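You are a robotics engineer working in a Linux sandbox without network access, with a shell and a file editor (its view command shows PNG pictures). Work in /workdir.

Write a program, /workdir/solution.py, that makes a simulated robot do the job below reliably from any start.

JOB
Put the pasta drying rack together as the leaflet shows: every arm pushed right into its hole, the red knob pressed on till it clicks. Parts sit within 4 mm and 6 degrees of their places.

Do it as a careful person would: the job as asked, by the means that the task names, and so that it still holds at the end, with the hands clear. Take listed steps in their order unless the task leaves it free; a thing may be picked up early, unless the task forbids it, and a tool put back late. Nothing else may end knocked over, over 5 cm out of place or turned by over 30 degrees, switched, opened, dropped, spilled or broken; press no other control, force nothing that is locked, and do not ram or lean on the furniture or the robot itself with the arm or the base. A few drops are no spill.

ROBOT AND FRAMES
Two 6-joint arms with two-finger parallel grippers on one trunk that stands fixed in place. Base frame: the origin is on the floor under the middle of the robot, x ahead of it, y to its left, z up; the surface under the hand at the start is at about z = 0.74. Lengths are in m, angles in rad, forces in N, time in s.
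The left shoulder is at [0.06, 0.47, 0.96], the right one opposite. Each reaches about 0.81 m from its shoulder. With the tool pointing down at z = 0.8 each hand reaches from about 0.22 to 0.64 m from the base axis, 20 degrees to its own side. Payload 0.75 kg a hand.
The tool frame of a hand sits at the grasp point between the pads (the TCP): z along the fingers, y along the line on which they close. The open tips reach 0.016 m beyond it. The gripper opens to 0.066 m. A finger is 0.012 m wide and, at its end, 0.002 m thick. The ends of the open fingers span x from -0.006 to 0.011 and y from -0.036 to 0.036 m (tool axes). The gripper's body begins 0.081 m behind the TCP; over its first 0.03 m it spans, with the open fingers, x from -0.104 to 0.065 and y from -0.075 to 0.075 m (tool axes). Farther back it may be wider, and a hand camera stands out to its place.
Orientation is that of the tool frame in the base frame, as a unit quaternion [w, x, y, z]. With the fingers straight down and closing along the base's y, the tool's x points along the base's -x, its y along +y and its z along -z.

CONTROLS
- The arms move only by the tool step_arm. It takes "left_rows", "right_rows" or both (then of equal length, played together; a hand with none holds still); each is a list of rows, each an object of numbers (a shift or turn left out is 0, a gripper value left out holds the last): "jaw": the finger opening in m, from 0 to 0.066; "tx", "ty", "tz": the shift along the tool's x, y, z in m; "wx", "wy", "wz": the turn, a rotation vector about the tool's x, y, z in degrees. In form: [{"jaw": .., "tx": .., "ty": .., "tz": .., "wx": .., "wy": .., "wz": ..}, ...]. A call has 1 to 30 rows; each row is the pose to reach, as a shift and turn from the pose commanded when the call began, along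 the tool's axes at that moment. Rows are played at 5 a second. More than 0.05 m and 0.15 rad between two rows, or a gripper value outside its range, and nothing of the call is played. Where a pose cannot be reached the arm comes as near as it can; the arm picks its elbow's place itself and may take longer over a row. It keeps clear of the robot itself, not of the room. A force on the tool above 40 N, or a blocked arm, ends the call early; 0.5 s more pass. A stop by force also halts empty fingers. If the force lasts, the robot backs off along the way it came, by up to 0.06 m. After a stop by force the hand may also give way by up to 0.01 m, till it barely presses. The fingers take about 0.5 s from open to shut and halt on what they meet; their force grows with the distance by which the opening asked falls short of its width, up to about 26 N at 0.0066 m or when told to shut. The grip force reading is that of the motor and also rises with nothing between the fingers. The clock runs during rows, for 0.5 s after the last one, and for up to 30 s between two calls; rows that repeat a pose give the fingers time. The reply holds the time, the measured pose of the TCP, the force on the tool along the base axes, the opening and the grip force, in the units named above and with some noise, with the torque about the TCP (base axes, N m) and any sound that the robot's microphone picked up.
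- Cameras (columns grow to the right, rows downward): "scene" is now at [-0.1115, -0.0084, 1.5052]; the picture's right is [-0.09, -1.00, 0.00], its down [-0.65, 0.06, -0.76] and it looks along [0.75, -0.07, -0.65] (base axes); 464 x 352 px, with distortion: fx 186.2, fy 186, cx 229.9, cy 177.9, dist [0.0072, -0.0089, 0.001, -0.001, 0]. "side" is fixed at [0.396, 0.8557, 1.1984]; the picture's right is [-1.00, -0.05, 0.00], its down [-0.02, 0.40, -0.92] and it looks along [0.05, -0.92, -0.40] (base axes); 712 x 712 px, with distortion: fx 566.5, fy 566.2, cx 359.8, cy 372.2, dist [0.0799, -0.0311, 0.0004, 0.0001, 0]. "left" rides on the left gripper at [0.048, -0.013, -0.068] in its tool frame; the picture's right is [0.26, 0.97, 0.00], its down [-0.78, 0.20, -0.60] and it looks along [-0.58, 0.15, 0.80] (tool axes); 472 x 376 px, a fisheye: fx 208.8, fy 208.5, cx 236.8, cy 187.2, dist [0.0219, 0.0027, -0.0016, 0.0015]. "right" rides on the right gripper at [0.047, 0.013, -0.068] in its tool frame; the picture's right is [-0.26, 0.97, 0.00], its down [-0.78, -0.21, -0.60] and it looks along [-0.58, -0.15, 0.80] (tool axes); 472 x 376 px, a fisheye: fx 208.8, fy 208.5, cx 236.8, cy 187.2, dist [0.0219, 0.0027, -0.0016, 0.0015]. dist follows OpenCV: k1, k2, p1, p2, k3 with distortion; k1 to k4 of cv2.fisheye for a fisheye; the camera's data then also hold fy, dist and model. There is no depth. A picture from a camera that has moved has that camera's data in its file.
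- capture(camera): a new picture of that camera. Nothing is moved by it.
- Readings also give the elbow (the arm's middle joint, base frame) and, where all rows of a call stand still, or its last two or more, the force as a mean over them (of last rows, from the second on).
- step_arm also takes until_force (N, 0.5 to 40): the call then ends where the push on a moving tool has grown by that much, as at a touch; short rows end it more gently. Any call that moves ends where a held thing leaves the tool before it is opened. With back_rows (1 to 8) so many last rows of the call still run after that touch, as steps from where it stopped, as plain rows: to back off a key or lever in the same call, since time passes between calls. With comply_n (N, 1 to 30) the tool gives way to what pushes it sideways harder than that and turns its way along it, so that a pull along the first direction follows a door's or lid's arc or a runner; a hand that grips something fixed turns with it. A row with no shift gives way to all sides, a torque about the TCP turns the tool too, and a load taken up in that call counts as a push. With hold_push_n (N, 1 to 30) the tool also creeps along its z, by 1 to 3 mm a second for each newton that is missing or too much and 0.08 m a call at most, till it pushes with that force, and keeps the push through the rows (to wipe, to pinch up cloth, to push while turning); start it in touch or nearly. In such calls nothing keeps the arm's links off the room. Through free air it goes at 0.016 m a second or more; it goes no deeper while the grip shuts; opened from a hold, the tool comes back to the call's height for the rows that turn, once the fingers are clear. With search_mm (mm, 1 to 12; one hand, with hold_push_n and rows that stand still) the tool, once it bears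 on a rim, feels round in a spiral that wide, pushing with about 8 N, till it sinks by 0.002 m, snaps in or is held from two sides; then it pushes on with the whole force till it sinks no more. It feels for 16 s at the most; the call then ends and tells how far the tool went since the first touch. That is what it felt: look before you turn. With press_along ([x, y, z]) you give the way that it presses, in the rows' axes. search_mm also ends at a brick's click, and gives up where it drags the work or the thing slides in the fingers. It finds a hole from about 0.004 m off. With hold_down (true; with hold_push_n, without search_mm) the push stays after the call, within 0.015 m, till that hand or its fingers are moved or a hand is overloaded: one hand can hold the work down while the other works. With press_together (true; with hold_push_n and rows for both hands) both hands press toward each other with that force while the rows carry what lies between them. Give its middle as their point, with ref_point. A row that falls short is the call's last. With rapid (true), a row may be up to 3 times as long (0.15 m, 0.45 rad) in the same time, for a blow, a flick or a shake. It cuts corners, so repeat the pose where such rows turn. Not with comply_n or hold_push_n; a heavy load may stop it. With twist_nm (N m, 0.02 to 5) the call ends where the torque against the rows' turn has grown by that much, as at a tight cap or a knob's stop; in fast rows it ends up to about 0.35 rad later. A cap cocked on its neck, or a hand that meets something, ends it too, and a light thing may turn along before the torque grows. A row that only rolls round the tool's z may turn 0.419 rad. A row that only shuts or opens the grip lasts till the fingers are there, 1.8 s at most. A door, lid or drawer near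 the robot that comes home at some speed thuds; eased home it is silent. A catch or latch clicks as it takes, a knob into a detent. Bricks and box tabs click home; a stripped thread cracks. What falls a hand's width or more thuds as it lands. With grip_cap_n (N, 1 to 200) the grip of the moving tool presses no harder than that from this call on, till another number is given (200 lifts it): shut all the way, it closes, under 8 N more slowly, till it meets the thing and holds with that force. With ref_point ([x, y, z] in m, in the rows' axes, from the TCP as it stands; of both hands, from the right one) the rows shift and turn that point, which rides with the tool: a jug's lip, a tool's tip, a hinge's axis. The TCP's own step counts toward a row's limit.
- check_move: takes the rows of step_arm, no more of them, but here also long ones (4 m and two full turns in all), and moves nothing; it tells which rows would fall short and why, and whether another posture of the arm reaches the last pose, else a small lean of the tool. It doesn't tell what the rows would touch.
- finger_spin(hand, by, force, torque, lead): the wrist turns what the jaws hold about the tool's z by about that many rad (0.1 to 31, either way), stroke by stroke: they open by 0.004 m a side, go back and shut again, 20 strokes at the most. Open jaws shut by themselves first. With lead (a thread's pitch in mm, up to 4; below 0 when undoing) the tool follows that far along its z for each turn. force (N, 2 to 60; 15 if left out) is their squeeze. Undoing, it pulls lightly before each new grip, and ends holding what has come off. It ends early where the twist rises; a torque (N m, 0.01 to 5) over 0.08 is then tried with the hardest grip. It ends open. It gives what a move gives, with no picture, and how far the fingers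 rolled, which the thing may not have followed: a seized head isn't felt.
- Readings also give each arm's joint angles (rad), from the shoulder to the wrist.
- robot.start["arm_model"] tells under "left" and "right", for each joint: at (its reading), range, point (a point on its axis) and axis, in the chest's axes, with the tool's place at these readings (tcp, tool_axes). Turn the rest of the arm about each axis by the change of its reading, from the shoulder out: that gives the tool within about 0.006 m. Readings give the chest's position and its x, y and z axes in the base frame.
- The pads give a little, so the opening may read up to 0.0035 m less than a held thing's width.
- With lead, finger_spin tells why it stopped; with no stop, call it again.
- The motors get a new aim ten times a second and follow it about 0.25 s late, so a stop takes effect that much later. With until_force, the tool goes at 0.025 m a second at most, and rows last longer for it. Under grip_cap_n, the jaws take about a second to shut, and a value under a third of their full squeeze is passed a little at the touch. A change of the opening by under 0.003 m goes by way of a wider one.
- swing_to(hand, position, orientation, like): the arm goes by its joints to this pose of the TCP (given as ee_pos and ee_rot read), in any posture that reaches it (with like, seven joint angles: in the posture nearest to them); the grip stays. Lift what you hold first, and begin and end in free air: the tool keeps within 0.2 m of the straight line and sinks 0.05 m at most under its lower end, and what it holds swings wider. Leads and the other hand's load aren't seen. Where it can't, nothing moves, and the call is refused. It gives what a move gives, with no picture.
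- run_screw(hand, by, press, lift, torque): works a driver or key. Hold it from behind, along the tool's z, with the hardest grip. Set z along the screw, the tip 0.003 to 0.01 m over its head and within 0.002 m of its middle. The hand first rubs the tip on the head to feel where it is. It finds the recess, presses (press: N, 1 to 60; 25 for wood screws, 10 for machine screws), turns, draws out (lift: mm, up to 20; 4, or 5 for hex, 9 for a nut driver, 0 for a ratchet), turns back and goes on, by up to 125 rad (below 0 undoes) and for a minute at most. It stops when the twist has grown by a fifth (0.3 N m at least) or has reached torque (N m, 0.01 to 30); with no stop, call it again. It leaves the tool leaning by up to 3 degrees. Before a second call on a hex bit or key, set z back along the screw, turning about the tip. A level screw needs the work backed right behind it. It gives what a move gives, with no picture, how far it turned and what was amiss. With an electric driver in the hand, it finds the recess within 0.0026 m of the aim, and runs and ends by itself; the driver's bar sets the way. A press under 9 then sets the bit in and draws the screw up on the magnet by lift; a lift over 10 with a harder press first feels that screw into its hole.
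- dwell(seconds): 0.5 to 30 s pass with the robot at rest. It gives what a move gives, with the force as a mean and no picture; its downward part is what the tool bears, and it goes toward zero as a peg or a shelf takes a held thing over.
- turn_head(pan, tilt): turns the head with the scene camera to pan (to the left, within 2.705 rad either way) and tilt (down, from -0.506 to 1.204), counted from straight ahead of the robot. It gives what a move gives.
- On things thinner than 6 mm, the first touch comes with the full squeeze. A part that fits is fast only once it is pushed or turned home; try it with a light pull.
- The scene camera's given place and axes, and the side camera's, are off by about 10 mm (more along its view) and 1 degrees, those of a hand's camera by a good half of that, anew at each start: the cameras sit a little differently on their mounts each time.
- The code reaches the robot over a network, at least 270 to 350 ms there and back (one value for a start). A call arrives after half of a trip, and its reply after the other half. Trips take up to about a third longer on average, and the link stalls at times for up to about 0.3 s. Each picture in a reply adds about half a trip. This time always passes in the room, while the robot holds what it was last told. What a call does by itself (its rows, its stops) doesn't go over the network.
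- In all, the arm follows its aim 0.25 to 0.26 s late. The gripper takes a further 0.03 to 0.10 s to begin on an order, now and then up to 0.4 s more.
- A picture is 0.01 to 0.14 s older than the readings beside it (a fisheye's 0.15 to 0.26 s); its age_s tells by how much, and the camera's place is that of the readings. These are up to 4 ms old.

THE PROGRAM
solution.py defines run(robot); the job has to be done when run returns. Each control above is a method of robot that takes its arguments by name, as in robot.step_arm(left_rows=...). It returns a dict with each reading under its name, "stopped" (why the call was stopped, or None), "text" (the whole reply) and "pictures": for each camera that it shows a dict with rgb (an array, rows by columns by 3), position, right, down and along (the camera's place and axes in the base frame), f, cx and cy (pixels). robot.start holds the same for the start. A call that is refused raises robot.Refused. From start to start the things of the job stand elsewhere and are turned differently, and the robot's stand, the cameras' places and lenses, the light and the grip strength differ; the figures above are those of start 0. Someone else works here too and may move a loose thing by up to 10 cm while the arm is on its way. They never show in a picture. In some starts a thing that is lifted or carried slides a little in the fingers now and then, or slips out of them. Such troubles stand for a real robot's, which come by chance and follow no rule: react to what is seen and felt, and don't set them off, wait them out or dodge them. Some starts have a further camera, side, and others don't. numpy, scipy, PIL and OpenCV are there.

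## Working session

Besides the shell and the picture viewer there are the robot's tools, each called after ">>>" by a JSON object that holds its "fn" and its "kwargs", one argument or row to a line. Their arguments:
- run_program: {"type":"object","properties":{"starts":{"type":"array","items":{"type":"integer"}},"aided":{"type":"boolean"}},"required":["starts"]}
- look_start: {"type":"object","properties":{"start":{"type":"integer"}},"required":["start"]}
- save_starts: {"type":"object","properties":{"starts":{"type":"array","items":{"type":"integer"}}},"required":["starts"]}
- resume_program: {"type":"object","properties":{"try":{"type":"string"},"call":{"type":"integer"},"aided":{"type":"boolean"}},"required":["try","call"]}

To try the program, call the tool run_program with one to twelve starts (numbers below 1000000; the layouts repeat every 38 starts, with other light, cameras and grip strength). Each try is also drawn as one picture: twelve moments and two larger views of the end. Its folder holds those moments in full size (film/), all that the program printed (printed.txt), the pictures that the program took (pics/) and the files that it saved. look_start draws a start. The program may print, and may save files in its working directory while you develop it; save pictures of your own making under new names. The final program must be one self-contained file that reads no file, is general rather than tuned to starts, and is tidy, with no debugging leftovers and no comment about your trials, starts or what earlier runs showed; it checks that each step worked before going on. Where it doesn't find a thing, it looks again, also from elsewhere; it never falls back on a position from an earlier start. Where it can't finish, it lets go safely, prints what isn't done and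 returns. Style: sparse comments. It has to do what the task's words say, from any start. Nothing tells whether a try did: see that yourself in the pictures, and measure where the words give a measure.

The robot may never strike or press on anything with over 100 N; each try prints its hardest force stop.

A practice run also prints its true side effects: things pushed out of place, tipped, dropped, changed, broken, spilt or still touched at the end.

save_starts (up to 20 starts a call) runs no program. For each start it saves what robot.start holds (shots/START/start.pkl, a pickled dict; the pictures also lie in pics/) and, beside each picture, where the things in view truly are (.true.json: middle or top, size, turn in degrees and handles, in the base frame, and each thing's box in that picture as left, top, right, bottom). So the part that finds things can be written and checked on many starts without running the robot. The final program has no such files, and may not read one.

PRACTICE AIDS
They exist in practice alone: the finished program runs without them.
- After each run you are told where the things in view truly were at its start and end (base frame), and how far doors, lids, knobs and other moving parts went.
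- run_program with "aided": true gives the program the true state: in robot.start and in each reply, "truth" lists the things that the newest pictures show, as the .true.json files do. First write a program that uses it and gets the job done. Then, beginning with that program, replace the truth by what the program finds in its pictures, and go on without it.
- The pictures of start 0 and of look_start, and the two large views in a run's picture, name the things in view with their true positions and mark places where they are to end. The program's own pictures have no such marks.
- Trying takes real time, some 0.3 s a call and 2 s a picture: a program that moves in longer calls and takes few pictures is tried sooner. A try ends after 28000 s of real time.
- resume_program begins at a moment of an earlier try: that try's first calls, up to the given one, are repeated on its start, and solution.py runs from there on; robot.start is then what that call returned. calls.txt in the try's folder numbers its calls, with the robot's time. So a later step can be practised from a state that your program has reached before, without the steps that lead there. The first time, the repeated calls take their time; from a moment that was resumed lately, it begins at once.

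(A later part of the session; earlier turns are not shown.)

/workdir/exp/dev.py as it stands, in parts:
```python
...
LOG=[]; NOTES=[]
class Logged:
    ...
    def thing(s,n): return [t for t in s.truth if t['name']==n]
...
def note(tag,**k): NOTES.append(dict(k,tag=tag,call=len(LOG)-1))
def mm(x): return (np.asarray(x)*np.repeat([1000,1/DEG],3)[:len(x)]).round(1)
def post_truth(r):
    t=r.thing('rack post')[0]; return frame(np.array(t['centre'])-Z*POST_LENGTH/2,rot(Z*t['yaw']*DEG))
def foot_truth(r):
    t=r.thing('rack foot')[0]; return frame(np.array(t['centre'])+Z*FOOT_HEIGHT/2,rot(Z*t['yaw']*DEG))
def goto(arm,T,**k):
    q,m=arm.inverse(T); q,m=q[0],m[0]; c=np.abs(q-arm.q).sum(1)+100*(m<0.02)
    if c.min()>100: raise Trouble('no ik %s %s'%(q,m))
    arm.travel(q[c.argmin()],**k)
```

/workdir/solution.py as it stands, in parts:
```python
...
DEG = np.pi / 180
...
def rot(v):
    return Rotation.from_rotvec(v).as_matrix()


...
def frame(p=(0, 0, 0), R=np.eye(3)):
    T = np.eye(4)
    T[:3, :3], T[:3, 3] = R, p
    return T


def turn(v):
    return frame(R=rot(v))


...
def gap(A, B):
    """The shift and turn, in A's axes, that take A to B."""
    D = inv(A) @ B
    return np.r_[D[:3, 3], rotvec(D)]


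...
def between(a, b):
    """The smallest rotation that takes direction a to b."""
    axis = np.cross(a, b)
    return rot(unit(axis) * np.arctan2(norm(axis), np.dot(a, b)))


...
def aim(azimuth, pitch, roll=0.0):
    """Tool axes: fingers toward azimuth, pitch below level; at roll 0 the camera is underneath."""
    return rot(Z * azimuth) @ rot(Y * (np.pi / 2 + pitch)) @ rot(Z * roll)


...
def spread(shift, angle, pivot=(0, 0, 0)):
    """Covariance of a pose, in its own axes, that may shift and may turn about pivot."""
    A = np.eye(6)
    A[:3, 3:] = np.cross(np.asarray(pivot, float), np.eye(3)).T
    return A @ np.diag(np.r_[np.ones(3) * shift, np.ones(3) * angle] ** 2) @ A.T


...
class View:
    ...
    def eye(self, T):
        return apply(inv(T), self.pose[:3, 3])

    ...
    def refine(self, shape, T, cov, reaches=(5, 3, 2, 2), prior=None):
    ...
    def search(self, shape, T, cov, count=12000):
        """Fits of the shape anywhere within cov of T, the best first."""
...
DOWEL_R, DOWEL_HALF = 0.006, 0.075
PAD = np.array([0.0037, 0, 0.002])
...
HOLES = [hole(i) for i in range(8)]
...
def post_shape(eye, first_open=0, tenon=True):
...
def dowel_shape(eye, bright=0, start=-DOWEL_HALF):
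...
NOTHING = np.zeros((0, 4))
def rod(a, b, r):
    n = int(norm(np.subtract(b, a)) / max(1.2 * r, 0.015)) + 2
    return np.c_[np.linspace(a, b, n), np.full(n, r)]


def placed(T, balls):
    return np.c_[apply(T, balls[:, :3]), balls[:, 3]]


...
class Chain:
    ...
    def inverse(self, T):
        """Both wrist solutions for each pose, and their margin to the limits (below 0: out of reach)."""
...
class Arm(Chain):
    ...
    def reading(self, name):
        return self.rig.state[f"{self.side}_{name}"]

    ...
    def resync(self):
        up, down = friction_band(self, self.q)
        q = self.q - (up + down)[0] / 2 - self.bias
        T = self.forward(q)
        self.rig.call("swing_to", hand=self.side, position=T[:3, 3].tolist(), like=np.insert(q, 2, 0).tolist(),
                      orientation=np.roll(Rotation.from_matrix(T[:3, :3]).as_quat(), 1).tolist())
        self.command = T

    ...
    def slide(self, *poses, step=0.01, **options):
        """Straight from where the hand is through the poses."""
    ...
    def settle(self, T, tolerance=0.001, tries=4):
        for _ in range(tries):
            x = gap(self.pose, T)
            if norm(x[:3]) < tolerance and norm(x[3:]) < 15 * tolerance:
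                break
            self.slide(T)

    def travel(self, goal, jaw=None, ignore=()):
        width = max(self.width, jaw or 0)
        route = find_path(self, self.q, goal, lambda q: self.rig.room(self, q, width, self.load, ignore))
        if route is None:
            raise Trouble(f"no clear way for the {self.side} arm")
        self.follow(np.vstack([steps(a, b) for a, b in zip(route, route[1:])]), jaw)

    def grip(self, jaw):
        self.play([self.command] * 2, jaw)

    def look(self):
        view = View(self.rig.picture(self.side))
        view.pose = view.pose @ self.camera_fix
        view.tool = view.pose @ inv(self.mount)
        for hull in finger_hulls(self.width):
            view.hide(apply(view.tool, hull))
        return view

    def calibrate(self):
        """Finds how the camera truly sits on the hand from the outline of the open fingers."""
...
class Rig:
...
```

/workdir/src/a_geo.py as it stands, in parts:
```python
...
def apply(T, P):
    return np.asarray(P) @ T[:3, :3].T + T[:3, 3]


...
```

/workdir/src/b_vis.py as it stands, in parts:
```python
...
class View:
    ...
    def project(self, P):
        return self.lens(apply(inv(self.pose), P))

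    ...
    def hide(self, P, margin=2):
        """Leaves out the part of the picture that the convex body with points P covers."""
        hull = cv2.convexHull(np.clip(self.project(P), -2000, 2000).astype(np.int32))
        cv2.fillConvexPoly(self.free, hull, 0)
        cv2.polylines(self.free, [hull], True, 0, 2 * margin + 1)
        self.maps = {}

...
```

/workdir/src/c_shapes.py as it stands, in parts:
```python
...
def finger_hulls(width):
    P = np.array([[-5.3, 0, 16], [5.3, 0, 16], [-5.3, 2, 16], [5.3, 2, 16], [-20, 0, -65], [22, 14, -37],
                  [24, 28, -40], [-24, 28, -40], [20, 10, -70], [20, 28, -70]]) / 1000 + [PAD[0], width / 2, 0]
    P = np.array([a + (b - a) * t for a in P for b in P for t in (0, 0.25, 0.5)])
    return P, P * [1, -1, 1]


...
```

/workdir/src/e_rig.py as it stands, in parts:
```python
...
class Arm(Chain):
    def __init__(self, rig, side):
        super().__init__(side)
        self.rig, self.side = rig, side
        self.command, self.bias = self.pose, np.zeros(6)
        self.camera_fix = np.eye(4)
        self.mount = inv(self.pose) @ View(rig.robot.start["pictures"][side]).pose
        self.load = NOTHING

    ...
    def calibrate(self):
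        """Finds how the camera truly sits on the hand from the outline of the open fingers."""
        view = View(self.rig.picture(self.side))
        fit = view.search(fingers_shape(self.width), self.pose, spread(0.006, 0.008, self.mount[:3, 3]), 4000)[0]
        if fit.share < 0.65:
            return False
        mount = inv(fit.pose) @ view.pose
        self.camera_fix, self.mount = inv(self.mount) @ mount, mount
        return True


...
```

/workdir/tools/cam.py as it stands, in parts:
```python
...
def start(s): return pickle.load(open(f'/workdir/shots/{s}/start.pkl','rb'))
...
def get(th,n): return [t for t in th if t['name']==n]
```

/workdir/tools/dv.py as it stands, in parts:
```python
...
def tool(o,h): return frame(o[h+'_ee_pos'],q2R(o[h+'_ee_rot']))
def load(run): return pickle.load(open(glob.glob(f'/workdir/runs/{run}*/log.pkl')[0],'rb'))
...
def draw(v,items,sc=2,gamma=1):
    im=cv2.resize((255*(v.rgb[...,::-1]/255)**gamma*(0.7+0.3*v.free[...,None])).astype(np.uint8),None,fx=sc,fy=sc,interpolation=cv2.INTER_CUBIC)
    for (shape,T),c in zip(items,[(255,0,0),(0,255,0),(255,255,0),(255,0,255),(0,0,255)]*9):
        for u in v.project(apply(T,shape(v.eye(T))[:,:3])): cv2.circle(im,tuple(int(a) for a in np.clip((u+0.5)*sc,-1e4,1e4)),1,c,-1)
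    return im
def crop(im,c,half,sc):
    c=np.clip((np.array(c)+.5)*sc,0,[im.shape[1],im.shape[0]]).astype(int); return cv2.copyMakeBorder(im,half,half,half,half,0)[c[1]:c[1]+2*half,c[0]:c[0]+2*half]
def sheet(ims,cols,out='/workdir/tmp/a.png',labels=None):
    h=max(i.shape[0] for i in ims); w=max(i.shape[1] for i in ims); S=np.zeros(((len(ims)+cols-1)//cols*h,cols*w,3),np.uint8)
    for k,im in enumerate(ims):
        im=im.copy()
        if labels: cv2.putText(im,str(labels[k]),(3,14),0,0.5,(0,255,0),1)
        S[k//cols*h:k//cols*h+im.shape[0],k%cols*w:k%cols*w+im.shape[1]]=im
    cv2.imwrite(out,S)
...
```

>>> {"fn": "run_program", "kwargs": {
  "starts": [30],
  "aided": true
}}

```text
start 30: the program ran to its end; ended at 66 s after 49 calls; force stops 0; side effects: none; picture: runs/014_start30/film.png
truly, at the start (base frame, m): rack foot middle [0.433, 0.023, 0.753], turned -39.0 degrees; rack post middle [0.514, 0.197, 0.862], turned 94.0 degrees; drying arm middle [0.349, 0.33, 0.77], turned -90.0 degrees; drying arm middle [0.375, -0.248, 0.77], turned -97.0 degrees; drying arm middle [0.397, 0.33, 0.77], turned -90.0 degrees; drying arm middle [0.423, -0.253, 0.77], turned -97.0 degrees; drying arm middle [0.445, 0.33, 0.77], turned -90.0 degrees; drying arm middle [0.471, -0.259, 0.77], turned -97.0 degrees; drying arm middle [0.493, 0.33, 0.77], turned -90.0 degrees; drying arm middle [0.518, -0.264, 0.77], turned -97.0 degrees; top knob middle [0.623, -0.289, 0.773], turned 30.0 degrees; drying board middle [0.475, 0.33, 0.756], turned -90.0 degrees; drying board middle [0.498, -0.262, 0.754], turned -97.0 degrees
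truly, at the end (base frame, m): rack foot middle [0.433, 0.023, 0.753], turned -38.0 degrees; rack post middle [0.433, 0.023, 0.867], turned 52.0 degrees; drying arm middle [0.349, 0.33, 0.77], turned -90.0 degrees; drying arm middle [0.375, -0.248, 0.77], turned -97.0 degrees; drying arm middle [0.397, 0.33, 0.77], turned -90.0 degrees; drying arm middle [0.423, -0.253, 0.77], turned -97.0 degrees; drying arm middle [0.445, 0.33, 0.77], turned -90.0 degrees; drying arm middle [0.471, -0.259, 0.77], turned -97.0 degrees; drying arm middle [0.493, 0.33, 0.77], turned -90.0 degrees; drying arm middle [0.518, -0.264, 0.77], turned -97.0 degrees; top knob middle [0.623, -0.289, 0.773], turned 30.0 degrees; drying board middle [0.498, -0.262, 0.754], turned -97.0 degrees; drying board middle [0.475, 0.33, 0.756], turned -90.0 degrees; pasta rack leaflet middle [0.846, 0.006, 0.873], turned -94.0 degrees
True True [ 0.0489 -0.0172 -0.0717] [ 0.0403  0.0105 -0.0631]
post 0.6950698100708588 [-0.3 -3.2 -0.5 -0.6 -0.  -1.2]
[ 0.4  0.1  1.8 -0.   0.1  0.2]
post 0.7197531385452183 [-0.2 -0.4  1.  -0.3  0.2 -0.4]
[ 1.1 -1.6  2.6  0.  -0.1  0.2]
width 0.0392
foot 0.89000554304208 [ 2.3 -0.3 -3.9 -0.9  2.4 -0.9]
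18 see 0.81 [ 3.1  2.7 30.9  0.2 -0.9 -2.6] truth [ 2.5  3.3 28.5  0.   0.  -3. ] 2 [-10.1, 10.0, -4.2]
20 see 0.77 [ 2.4  0.7  2.9  0.4 -0.8 -1. ] truth [ 2.2  0.5 -0.5  0.   0.  -1. ] 1 [2.1, -2.2, 4.9]
22 see 0.77 [ 2.2  0.4  3.   0.3 -0.7 -0.4] truth [ 3.   1.1 -0.5  0.   0.   0. ] 1 [12.1, -13.2, -1.9]
24 see 0.78 [ 1.6 -0.3  2.9  0.  -0.3 -0. ] truth [ 3.   1.1 -0.5  0.   0.   0. ] 0 [11.7, -13.3, -0.1]
26 see 0.72 [-2.7  1.5  2.3  0.1  0.8  0. ] truth [ 0.9  2.  -1.5  0.   0.   1. ] 0 [12.3, -13.5, -1.8]
28 see 0.79 [ 0.7  0.7  2.8  0.1 -0.2  0.2] truth [ 2.3  1.9 -0.5  0.   0.   1. ] 0 [-9.1, 10.1, -3.3]
30 see 0.75 [-1.2 -1.   3.6 -0.2 -0.  -0.1] truth [0.8 0.6 0.5 0.  0.  0. ] 0 [-2.8, 1.8, -1.8]
32 see 0.77 [-1.9  0.3  1.3 -0.1  0.6 -0.5] truth [ 0.9  2.  -1.5  0.   0.   0. ] 0 [4.0, -5.8, 0.9]
34 see 0.75 [ 0.9  0.4  3.4  0.  -0.3  0.1] truth [1.6 1.3 0.5 0.  0.  1. ] 1 [-9.7, 11.1, -3.6]
36 see 0.70 [-1.7 -0.2 -6.9  0.3 -0.2  0.1] truth [-0.6  0.8 -9.5  0.   0.   1. ] 0 [0.6, -0.5, 2.9]
38 see 0.63 [ -1.9  -0.3 -18.    0.2   0.3   0. ] truth [ -0.    0.  -20.5   0.    0.    1. ] 0 [2.6, -3.2, 5.7]
40 see 0.63 [ -2.   -0.3 -17.7   0.9   0.2   0.2] truth [ -0.1  -1.4 -20.5   0.    0.    1. ] 1 [3.6, -3.1, 9.0]
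42 see 0.61 [ -2.4  -0.5 -17.7   1.    0.3   0.4] truth [ -0.1  -1.4 -20.5   0.    0.    1. ] 1 [6.3, -8.2, 7.2]
44 see 0.26 [ -8.  -20.1 -17.   -3.7   2.1   0.2] truth [ -1.2  -4.8 -20.5   0.    0.    0. ] 3 [1.4, -0.6, 16.2]
47 see 0.20 [ -8.6 -20.  -16.4  -3.9   2.   -0.2] truth [ -0.    0.  -21.5   0.    0.    1. ] 0 [-2.4, 4.6, -3.7]
```

```bash
cd /workdir; cat >> tools/dv.py <<'E'
def notes(run): return pickle.load(open(glob.glob(f'/workdir/runs/{run}*/notes.pkl')[0],'rb'))
def noteview(L,n):
    c=[k for k in L[n['call']][2]['pictures']][0]; v=View(L[n['call']][2]['pictures'][c],n.get('cam'))
    if 'tool' in n:
        for hull in finger_hulls(n['width']): v.hide(apply(n['tool'],hull))
    return v
E
cat > tmp/g5.py <<'E'
exec(open('/workdir/tools/dv.py').read())
L=load('014'); N=notes('014'); F=N[2]['T']; ims=[]
for n in (N[2],N[3],N[-8],N[-1]):
    v=noteview(L,n); ims.append(crop(draw(v,[(foot_shape,F)]+([(post_shape,n['T'])] if n['tag']=='post' else []),4),v.project(F[:3,3]),400,4)[100:700])
sheet(ims,2)
E
python3 tmp/g5.py
```

```text
(no output)
```

View /workdir/tmp/a.png

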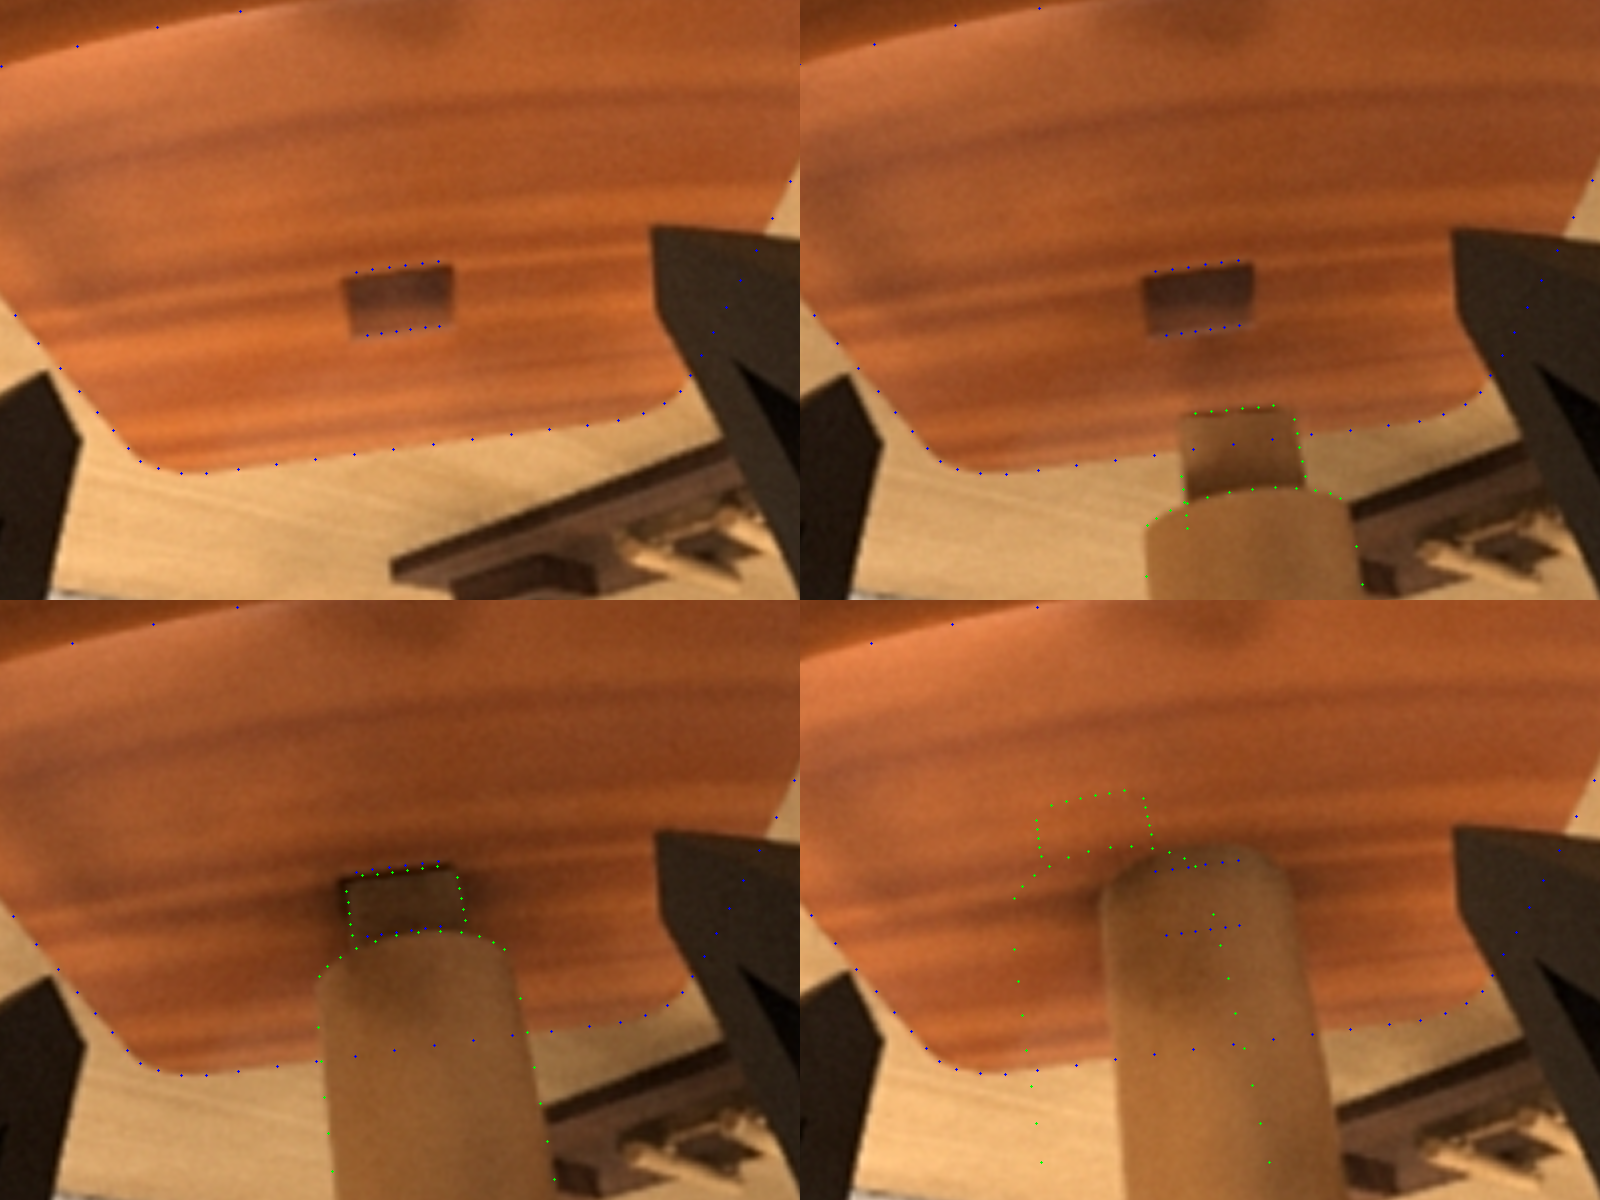

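```bash
cd /workdir; cat >> exp/dev.py <<'E'
def snap(arm,v,tag,T,**k): note(tag,T=T,cam=v.pose,tool=v.tool,width=arm.width,**k)
def ready(g,mounts=None):
    for a in (g.left,g.right):
        a.slide(frame(Z*0.05)@a.pose@frame(-Z*0.03))
    for a in (g.right,g.left):
        goto(a,frame(np.array([0.33,-0.33,1.13])*a.flip,aim(0,55*DEG))); a.resync(); print(a.calibrate())
def pick_dowel(g,r,a,k,pitch=45):
    ds=sorted([t for t in r.thing('drying arm') if t['centre'][1]*a.flip[1]<0 and t['centre'][2]<0.775],key=lambda t:t['centre'][0]); t=ds[k]
    az=t['yaw']*DEG; az=az if np.sin(az)*a.flip[1]>0 else az+np.pi
    D=frame(t['centre'],aim(az,0)); G=frame(apply(D,-Z*0.005),aim(az,pitch*DEG,np.pi))@frame(-PAD); inhand=inv(G)@D
    goto(a,G@frame(-Z*0.06),jaw=0.042)
    for back in (0.025,0):
        v=a.look(); f=v.search(lambda e:dowel_shape(e,-1),D,spread(0.006,0.03,v.eye(D)))[0]; snap(a,v,'dowel',f.pose); print('dowel %.2f'%f.share,mm(gap(D,f.pose)))
        D=frame(f.pose[:3,3],between(D[:3,2],f.pose[:3,2])@D[:3,:3]); G=D@inv(inhand); a.slide(G@frame(-Z*back))
    a.settle(G,0.0015); a.grip(0.02); a.grip(0.0); print('width',a.width,mm(gap(G,a.pose))); inhand=inv(a.pose)@D
    a.slide(frame(Z*0.06)@a.pose)
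    return inhand
E
cat > exp/e11.py <<'E'
def main(r):
    g=Rig(r); L,R=g.left,g.right
    ready(g); r.capture(camera='side')
    P=post_truth(r); F=foot_truth(r)
    g.bodies['post']=placed(P,rod(Z*.02,Z*.23,.021))
    for i,k in ((0,0),(6,1)):
        inhand=pick_dowel(g,r,L,k); L.load=placed(inhand,rod(-Z*.07,Z*.07,.007))
        best=None
        for rho in np.arange(-80,81,10):
            pose=lambda s:P@HOLES[i]@turn(Z*rho*DEG)@frame(Z*(s-DOWEL_HALF))@inv(inhand)
            q,m=L.inverse(np.array([pose(-0.03),pose(0.025)]))
            for b in (0,1):
                room=g.room(L,q[:,b],0.012).min(); sc=min(m[:,b].min(),0.3)+min(np.abs(q[:,b,4]).min(),0.4)+10*min(room,0.02)-0.002*abs(abs(rho)-40)
                if m[:,b].min()>0.05 and (best is None or sc>best[0]): best=(sc,rho,q[0,b],room)
        print(best); rho=best[1]; L.travel(best[2])
        def see(wide=False):
            nonlocal P,inhand
            v=L.look(); D=v.tool@inhand
            f=v.refine(lambda e:dowel_shape(e,0,0.02),D,spread([0.002,0.001,0.002],[0.02,0.04,0.01]),(6,4,3,2)); snap(L,v,'held',f.pose); dd=mm(gap(D,f.pose)); D=f.pose
            v.hide(apply(D,np.array([[x,y,z] for x in (-.006,.006) for y in (-.006,.006) for z in (0,.075)])))
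            sh=lambda e:post_shape(e,0,False); cov=spread(0.008,0.04,Z*0.15)
            p=v.search(sh,P,cov)[0] if wide else v.refine(sh,P,cov); snap(L,v,'post',p.pose); P=p.pose
            x=gap(P@HOLES[i]@turn(Z*rho*DEG),D@frame(Z*DOWEL_HALF)); x[:3]=rot(Z*rho*DEG)@x[:3]
            print(len(LOG)-1,'%.2f %.2f'%(f.share,p.share),dd,'tip',mm(x),L.reading('wrist_force'),[(t['centre'],t['yaw'],t['tilt']) for t in r.thing('rack foot')])
            return inv(v.tool)@D
        inhand=see(True)
        for s in (-0.012,-0.008,-0.008):
            L.slide(P@HOLES[i]@turn(Z*rho*DEG)@frame(Z*(s-DOWEL_HALF))@inv(inhand)); inhand=see()
        P0=P
        for s in (0.0,0.006,0.012,0.018,0.024,0.03,0.036):
            L.slide(P0@HOLES[i]@turn(Z*rho*DEG)@frame(Z*(s-DOWEL_HALF))@inv(inhand),free=False,step=0.004); see()
        L.slide(L.pose,free=False); L.grip(0.03); L.load=NOTHING; L.slide(L.pose@frame(-Z*0.05)); L.look(); r.capture(camera='side')
        print([(t['centre'],t['yaw'],t['tilt'],t['foot_top_z']) for t in r.truth if t['centre'][2]>0.8 or t['name']=='rack foot'])
        g.bodies[i]=placed(P@HOLES[i],rod(-Z*.125,Z*0,.007))
E
cat src/[a-e]_*.py exp/dev.py exp/e11.py > solution.py; python3 -c "import solution"; tail -2 runs/014_start30/calls.txt
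```

```text
48 65.1 s step_arm
49 65.5 s capture
```

>>> {"fn": "resume_program", "kwargs": {
  "try": "014_start30",
  "call": 49,
  "aided": true
}}

```text
start 30: the program ran to its end; ended at 66 s after 0 calls; force stops 0; side effects: none; picture: runs/015_start30/film.png
truly, at the start (base frame, m): rack foot middle [0.433, 0.023, 0.753], turned -39.0 degrees; rack post middle [0.514, 0.197, 0.862], turned 94.0 degrees; drying arm middle [0.349, 0.33, 0.77], turned -90.0 degrees; drying arm middle [0.375, -0.248, 0.77], turned -97.0 degrees; drying arm middle [0.397, 0.33, 0.77], turned -90.0 degrees; drying arm middle [0.423, -0.253, 0.77], turned -97.0 degrees; drying arm middle [0.445, 0.33, 0.77], turned -90.0 degrees; drying arm middle [0.471, -0.259, 0.77], turned -97.0 degrees; drying arm middle [0.493, 0.33, 0.77], turned -90.0 degrees; drying arm middle [0.518, -0.264, 0.77], turned -97.0 degrees; top knob middle [0.623, -0.289, 0.773], turned 30.0 degrees; drying board middle [0.475, 0.33, 0.756], turned -90.0 degrees; drying board middle [0.498, -0.262, 0.754], turned -97.0 degrees
truly, at the end (base frame, m): rack foot middle [0.433, 0.023, 0.753], turned -38.0 degrees; rack post middle [0.433, 0.023, 0.867], turned 52.0 degrees; drying arm middle [0.349, 0.33, 0.77], turned -90.0 degrees; drying arm middle [0.375, -0.248, 0.77], turned -97.0 degrees; drying arm middle [0.397, 0.33, 0.77], turned -90.0 degrees; drying arm middle [0.423, -0.253, 0.77], turned -97.0 degrees; drying arm middle [0.445, 0.33, 0.77], turned -90.0 degrees; drying arm middle [0.471, -0.259, 0.77], turned -97.0 degrees; drying arm middle [0.493, 0.33, 0.77], turned -90.0 degrees; drying arm middle [0.518, -0.264, 0.77], turned -97.0 degrees; top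 knob middle [0.623, -0.289, 0.773], turned 30.0 degrees; drying board middle [0.498, -0.262, 0.754], turned -97.0 degrees; drying board middle [0.475, 0.33, 0.756], turned -90.0 degrees; pasta rack leaflet middle [0.846, 0.006, 0.873], turned -94.0 degrees
Traceback (most recent call last):
  File "solution.py", line 692, in run
    try: main(Logged(robot))
         ~~~~^^^^^^^^^^^^^^^
  File "solution.py", line 723, in main
    g=Rig(r); L,R=g.left,g.right
  File "solution.py", line 647, in __init__
    self.left, self.right = Arm(self, "left"), Arm(self, "right")
                                               ~~~^^^^^^^^^^^^^^^
  File "solution.py", line 545, in __init__
    self.mount = inv(self.pose) @ View(rig.robot.start["pictures"][side]).pose
                                       ~~~~~~~~~~~~~~~~~~~~~~~~~~~^^^^^^
KeyError: 'right'
```

```bash
cd /workdir; python3 - <<'E'
p='src/e_rig.py'; s=open(p).read()
s=s.replace('''        self.camera_fix = np.eye(4)
        self.mount = inv(self.pose) @ View(rig.robot.start["pictures"][side]).pose
''','''        self.mount = self.camera_fix = None
''')
s=s.replace('spread(0.006, 0.008, self.mount[:3, 3]), 4000)','spread(0.006, 0.008, view.eye(self.pose)), 4000)')
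s=s.replace('''        mount = inv(fit.pose) @ view.pose
        self.camera_fix, self.mount = inv(self.mount) @ mount, mount
''','''        self.mount = inv(fit.pose) @ view.pose
        self.camera_fix = inv(view.pose) @ self.pose @ self.mount
''')
open(p,'w').write(s)
E
cat src/[a-e]_*.py exp/dev.py exp/e11.py > solution.py
```

```text
(no output)
```

>>> {"fn": "resume_program", "kwargs": {
  "try": "014_start30",
  "call": 49,
  "aided": true
}}

```text
start 30: the program ran to its end; ended at 192 s after 82 calls; force stops 0; side effects: none; picture: runs/016_start30/film.png
truly, at the start (base frame, m): rack foot middle [0.433, 0.023, 0.753], turned -39.0 degrees; rack post middle [0.514, 0.197, 0.862], turned 94.0 degrees; drying arm middle [0.349, 0.33, 0.77], turned -90.0 degrees; drying arm middle [0.375, -0.248, 0.77], turned -97.0 degrees; drying arm middle [0.397, 0.33, 0.77], turned -90.0 degrees; drying arm middle [0.423, -0.253, 0.77], turned -97.0 degrees; drying arm middle [0.445, 0.33, 0.77], turned -90.0 degrees; drying arm middle [0.471, -0.259, 0.77], turned -97.0 degrees; drying arm middle [0.493, 0.33, 0.77], turned -90.0 degrees; drying arm middle [0.518, -0.264, 0.77], turned -97.0 degrees; top knob middle [0.623, -0.289, 0.773], turned 30.0 degrees; drying board middle [0.475, 0.33, 0.756], turned -90.0 degrees; drying board middle [0.498, -0.262, 0.754], turned -97.0 degrees
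truly, at the end (base frame, m): rack foot middle [0.449, -0.005, 0.753], turned -40.0 degrees; rack post middle [0.449, -0.005, 0.867], turned 49.0 degrees; drying arm middle [0.535, 0.056, 0.766], turned -141.0 degrees; drying arm middle [0.375, -0.248, 0.77], turned -97.0 degrees; drying arm middle [0.397, 0.33, 0.77], turned -90.0 degrees; drying arm middle [0.423, -0.253, 0.77], turned -97.0 degrees; drying arm middle [0.33, 0.13, 0.746], turned 2.0 degrees; drying arm middle [0.471, -0.259, 0.77], turned -97.0 degrees; drying arm middle [0.493, 0.33, 0.77], turned -90.0 degrees; drying arm middle [0.518, -0.264, 0.77], turned -97.0 degrees; top knob middle [0.623, -0.289, 0.773], turned 30.0 degrees; drying board middle [0.475, 0.33, 0.756], turned -90.0 degrees; drying board middle [0.498, -0.262, 0.754], turned -97.0 degrees
 1.2  0.7 -1.1 -2.8  1.1] [-4.3, 7.6, 3.7] [([0.433, 0.022, 0.753], -38.0, 0)]
36 0.78 0.62 [ 0.3 -0.1  0.   0.7 -0.3  0. ] tip [ 6.7  1.8 -0.4 -2.  -1.8  1.1] [9.3, -1.0, 1.1] [([0.432, 0.021, 0.753], -38.0, 0)]
38 0.81 0.56 [-0.1  0.   0.1 -0.1 -0.2 -0. ] tip [ 2.5  4.5  8.5 -0.9  0.   0.6] [-6.3, 10.1, 4.2] [([0.427, 0.013, 0.753], -39.0, 0)]
40 0.81 0.43 [-0.3  0.1 -0.1 -0.2 -0.1  0. ] tip [ 0.3  6.  11.2  0.   1.   0.4] [-1.2, 4.0, 3.5] [([0.425, 0.011, 0.753], -39.0, 0)]
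[([0.425, 0.01, 0.753], -39.0, 0, [0.74, 0.766]), ([0.425, 0.01, 0.867], 51.0, 0, [0.745, 0.99]), ([0.846, 0.006, 0.873], -94.0, 0, [0.74, 1.005])]
dowel 0.89 [ 0.   0.8 -1.7  0.3 -0.   0.1]
dowel 0.82 [-0.7 -0.1 -0.2  0.   0.5 -0. ]
width 0.0104 [-0.3 -1.5  0.3 -0.1  0.   0.1]
(np.float64(0.8999999999999999), np.int64(-40), array([ 0.7962,  0.0822,  1.7634, -2.6334, -0.8723,  0.3966]), np.float64(0.040397849917411806))
57 0.93 0.68 [-0.9  0.8  1.6 -0.8 -1.4  0. ] tip [ -6.5  13.2 -34.7  -3.   -4.3  -3.5] [0.5, -0.8, 4.5] [([0.425, 0.01, 0.753], -39.0, 0)]
59 0.84 0.69 [-0.2  0.1 -0.2  0.1  0.1  0. ] tip [  1.3   1.3 -12.4  -0.8  -0.2  -0.6] [-7.7, 7.3, -3.0] [([0.425, 0.01, 0.753], -39.0, 0)]
61 0.88 0.73 [-0.   0.   0.2  0.   0.1 -0. ] tip [-0.5 -0.6 -8.2 -0.3  0.7  0.1] [-8.0, 6.7, -2.1] [([0.425, 0.01, 0.753], -39.0, 0)]
63 0.91 0.72 [-0.2  0.   0.   0.   0.1  0. ] tip [-0.5 -0.2 -8.8  0.2  0.7  0.4] [11.0, -9.0, -0.7] [([0.425, 0.01, 0.753], -39.0, 0)]
65 0.87 0.71 [-0.   0.   0.1  0.   0.1  0. ] tip [ 1.5  0.3 -0.7  0.1  0.5 -0. ] [-7.5, 7.0, -0.4] [([0.425, 0.01, 0.753], -39.0, 0)]
67 0.82 0.70 [ 0.2  0.1 -0.3  0.2  0.1  0. ] tip [ 4.6 -0.1  1.3  1.  -0.8 -0.2] [-7.8, 8.1, -1.9] [([0.425, 0.01, 0.753], -39.0, 0)]
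69 0.79 0.45 [-0.7  0.3 -1.3  0.7 -1.3  0. ] tip [ 3.6  2.6 -2.1  2.7 -2.9 -1.1] [-9.0, 9.9, 1.0] [([0.425, 0.01, 0.754], -39.0, 1)]
71 0.71 0.24 [-1.7  0.4 -1.8  1.3 -3.2  0. ] tip [ 2.3  4.6  2.7  2.4 -4.8 -2. ] [-8.2, 8.2, 0.5] [([0.433, 0.005, 0.753], -39.0, 0)]
73 0.52 0.19 [ 1.5 -1.   0.8  0.8  0.9 -0. ] tip [ 6.6 -2.1 11.5  3.9 -0.  -1.7] [-10.8, 8.4, -0.6] [([0.433, 0.005, 0.755], -39.0, 1)]
75 0.47 0.20 [ 0.7 -0.9  0.7  1.1  0.2 -0. ] tip [ 6.9 -3.4 22.6  4.2  0.3 -2.3] [-10.6, 8.9, -0.7] [([0.443, -0.002, 0.753], -39.0, 0)]
77 0.50 0.16 [-0.6 -1.2  0.9  0.3 -1.   0. ] tip [ 4.8 -1.6 29.6  1.8 -1.1 -1.9] [-10.2, 9.5, 0.5] [([0.449, -0.005, 0.753], -40.0, 0)]
[([0.449, -0.005, 0.753], -40.0, 0, [0.74, 0.766]), ([0.449, -0.005, 0.867], 49.0, 0, [0.745, 0.99])]
```

```bash
cd /workdir; cut -c1-170 runs/016_start30/printed.txt | head -24; cat > tmp/g6.py <<'E'
exec(open('/workdir/tools/dv.py').read())
L=load('016'); N=notes('016'); ims=[]; lab=[]
for a,b in zip(N,N[1:]):
    if a['tag']=='held' and b['call'] in (20,26,28,30,32,34,57,63,65,67,69,71):
        v=noteview(L,a); ims.append(crop(draw(v,[(lambda e:dowel_shape(e,0,0.02),a['T']),(lambda e:post_shape(e,0,False),b['T'])],5),v.project(apply(a['T'],Z*.075)),200,5)); lab.append(b['call'])
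sheet(ims,4,labels=lab)
ims=[]
for n in (N[0],N[1],N[3],N[-12]):
    v=noteview(L,n); ims.append(draw(v,[((lambda e:post_shape(e,0,False)) if n['tag']=='post' else dowel_shape,n['T'])],1.6))
sheet(ims,2,'tmp/b.png')
E
python3 tmp/g6.py
```

```text
True
True
dowel 0.81 [-0.   0.6 -1.9  0.2  0.1  0.1]
dowel 0.73 [-0.4  0.1  0.2  0.  -0.1  0. ]
width 0.0104 [ 0.1 -2.4 -0.3  0.5 -0.   0.1]
(np.float64(0.8999999999999999), np.int64(40), array([0.5291, 0.546 , 1.423 , 0.5955, 0.8007, 0.6546]), np.float64(0.02545021802186966))
20 0.78 0.61 [-0.2  0.4  0.3 -0.8 -0.  -0. ] tip [ -6.7   0.9 -27.9   0.1   1.3  -2.2] [-11.5, 7.0, 1.5] [([0.433, 0.023, 0.753], -38.0, 0)]
22 0.77 0.68 [-0.1  0.1  0.   0.  -0.4 -0. ] tip [  0.7  -0.  -12.8   0.4  -0.7   0.1] [1.1, 0.1, 4.5] [([0.433, 0.023, 0.753], -38.0, 0)]
24 0.77 0.62 [ 0.2 -0.1  1.3 -0.2 -0.3 -0. ] tip [ 6.8  1.4 -3.1 -0.  -2.3  1.1] [13.5, -7.1, -4.1] [([0.433, 0.023, 0.753], -38.0, 0)]
26 0.73 0.68 [-0.2  0.   1.4 -0.2 -0.9 -0. ] tip [ 5.4  0.  -2.8 -0.2 -2.3  1.1] [12.0, -7.2, -4.1] [([0.433, 0.023, 0.753], -38.0, 0)]
28 0.76 0.53 [ 0.4  0.   0.9  0.1 -0.1  0. ] tip [ 1.5 -0.1 -2.3 -0.5 -1.2 -0.6] [14.2, -8.3, -3.8] [([0.433, 0.023, 0.753], -38.0, 0)]
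30 0.76 0.55 [ 0.4 -0.1  1.3 -0.1 -0.3 -0. ] tip [ 6.9  0.2  1.3 -1.  -3.   0.8] [1.6, 1.5, 4.5] [([0.433, 0.023, 0.753], -38.0, 0)]
32 0.74 0.60 [ 0.3 -0.1  0.8  0.  -0.1  0. ] tip [ 6.5  1.4  0.7 -1.  -3.   1.4] [-8.4, 8.8, 2.6] [([0.433, 0.023, 0.753], -38.0, 0)]
34 0.76 0.64 [ 0.5 -0.2  1.1  0.4 -0.4 -0. ] tip [ 6.4  1.2  0.7 -1.1 -2.8  1.1] [-4.3, 7.6, 3.7] [([0.433, 0.022, 0.753], -38.0, 0)]
36 0.78 0.62 [ 0.3 -0.1  0.   0.7 -0.3  0. ] tip [ 6.7  1.8 -0.4 -2.  -1.8  1.1] [9.3, -1.0, 1.1] [([0.432, 0.021, 0.753], -38.0, 0)]
38 0.81 0.56 [-0.1  0.   0.1 -0.1 -0.2 -0. ] tip [ 2.5  4.5  8.5 -0.9  0.   0.6] [-6.3, 10.1, 4.2] [([0.427, 0.013, 0.753], -39.0, 0)]
40 0.81 0.43 [-0.3  0.1 -0.1 -0.2 -0.1  0. ] tip [ 0.3  6.  11.2  0.   1.   0.4] [-1.2, 4.0, 3.5] [([0.425, 0.011, 0.753], -39.0, 0)]
[([0.425, 0.01, 0.753], -39.0, 0, [0.74, 0.766]), ([0.425, 0.01, 0.867], 51.0, 0, [0.745, 0.99]), ([0.846, 0.006, 0.873], -94.0, 0, [0.74, 1.005])]
dowel 0.89 [ 0.   0.8 -1.7  0.3 -0.   0.1]
dowel 0.82 [-0.7 -0.1 -0.2  0.   0.5 -0. ]
width 0.0104 [-0.3 -1.5  0.3 -0.1  0.   0.1]
(np.float64(0.8999999999999999), np.int64(-40), array([ 0.7962,  0.0822,  1.7634, -2.6334, -0.8723,  0.3966]), np.float64(0.040397849917411806))
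57 0.93 0.68 [-0.9  0.8  1.6 -0.8 -1.4  0. ] tip [ -6.5  13.2 -34.7  -3.   -4.3  -3.5] [0.5, -0.8, 4.5] [([0.425, 0.01, 0.753], -39.0, 0)]
59 0.84 0.69 [-0.2  0.1 -0.2  0.1  0.1  0. ] tip [  1.3   1.3 -12.4  -0.8  -0.2  -0.6] [-7.7, 7.3, -3.0] [([0.425, 0.01, 0.753], -39.0, 0)]
```

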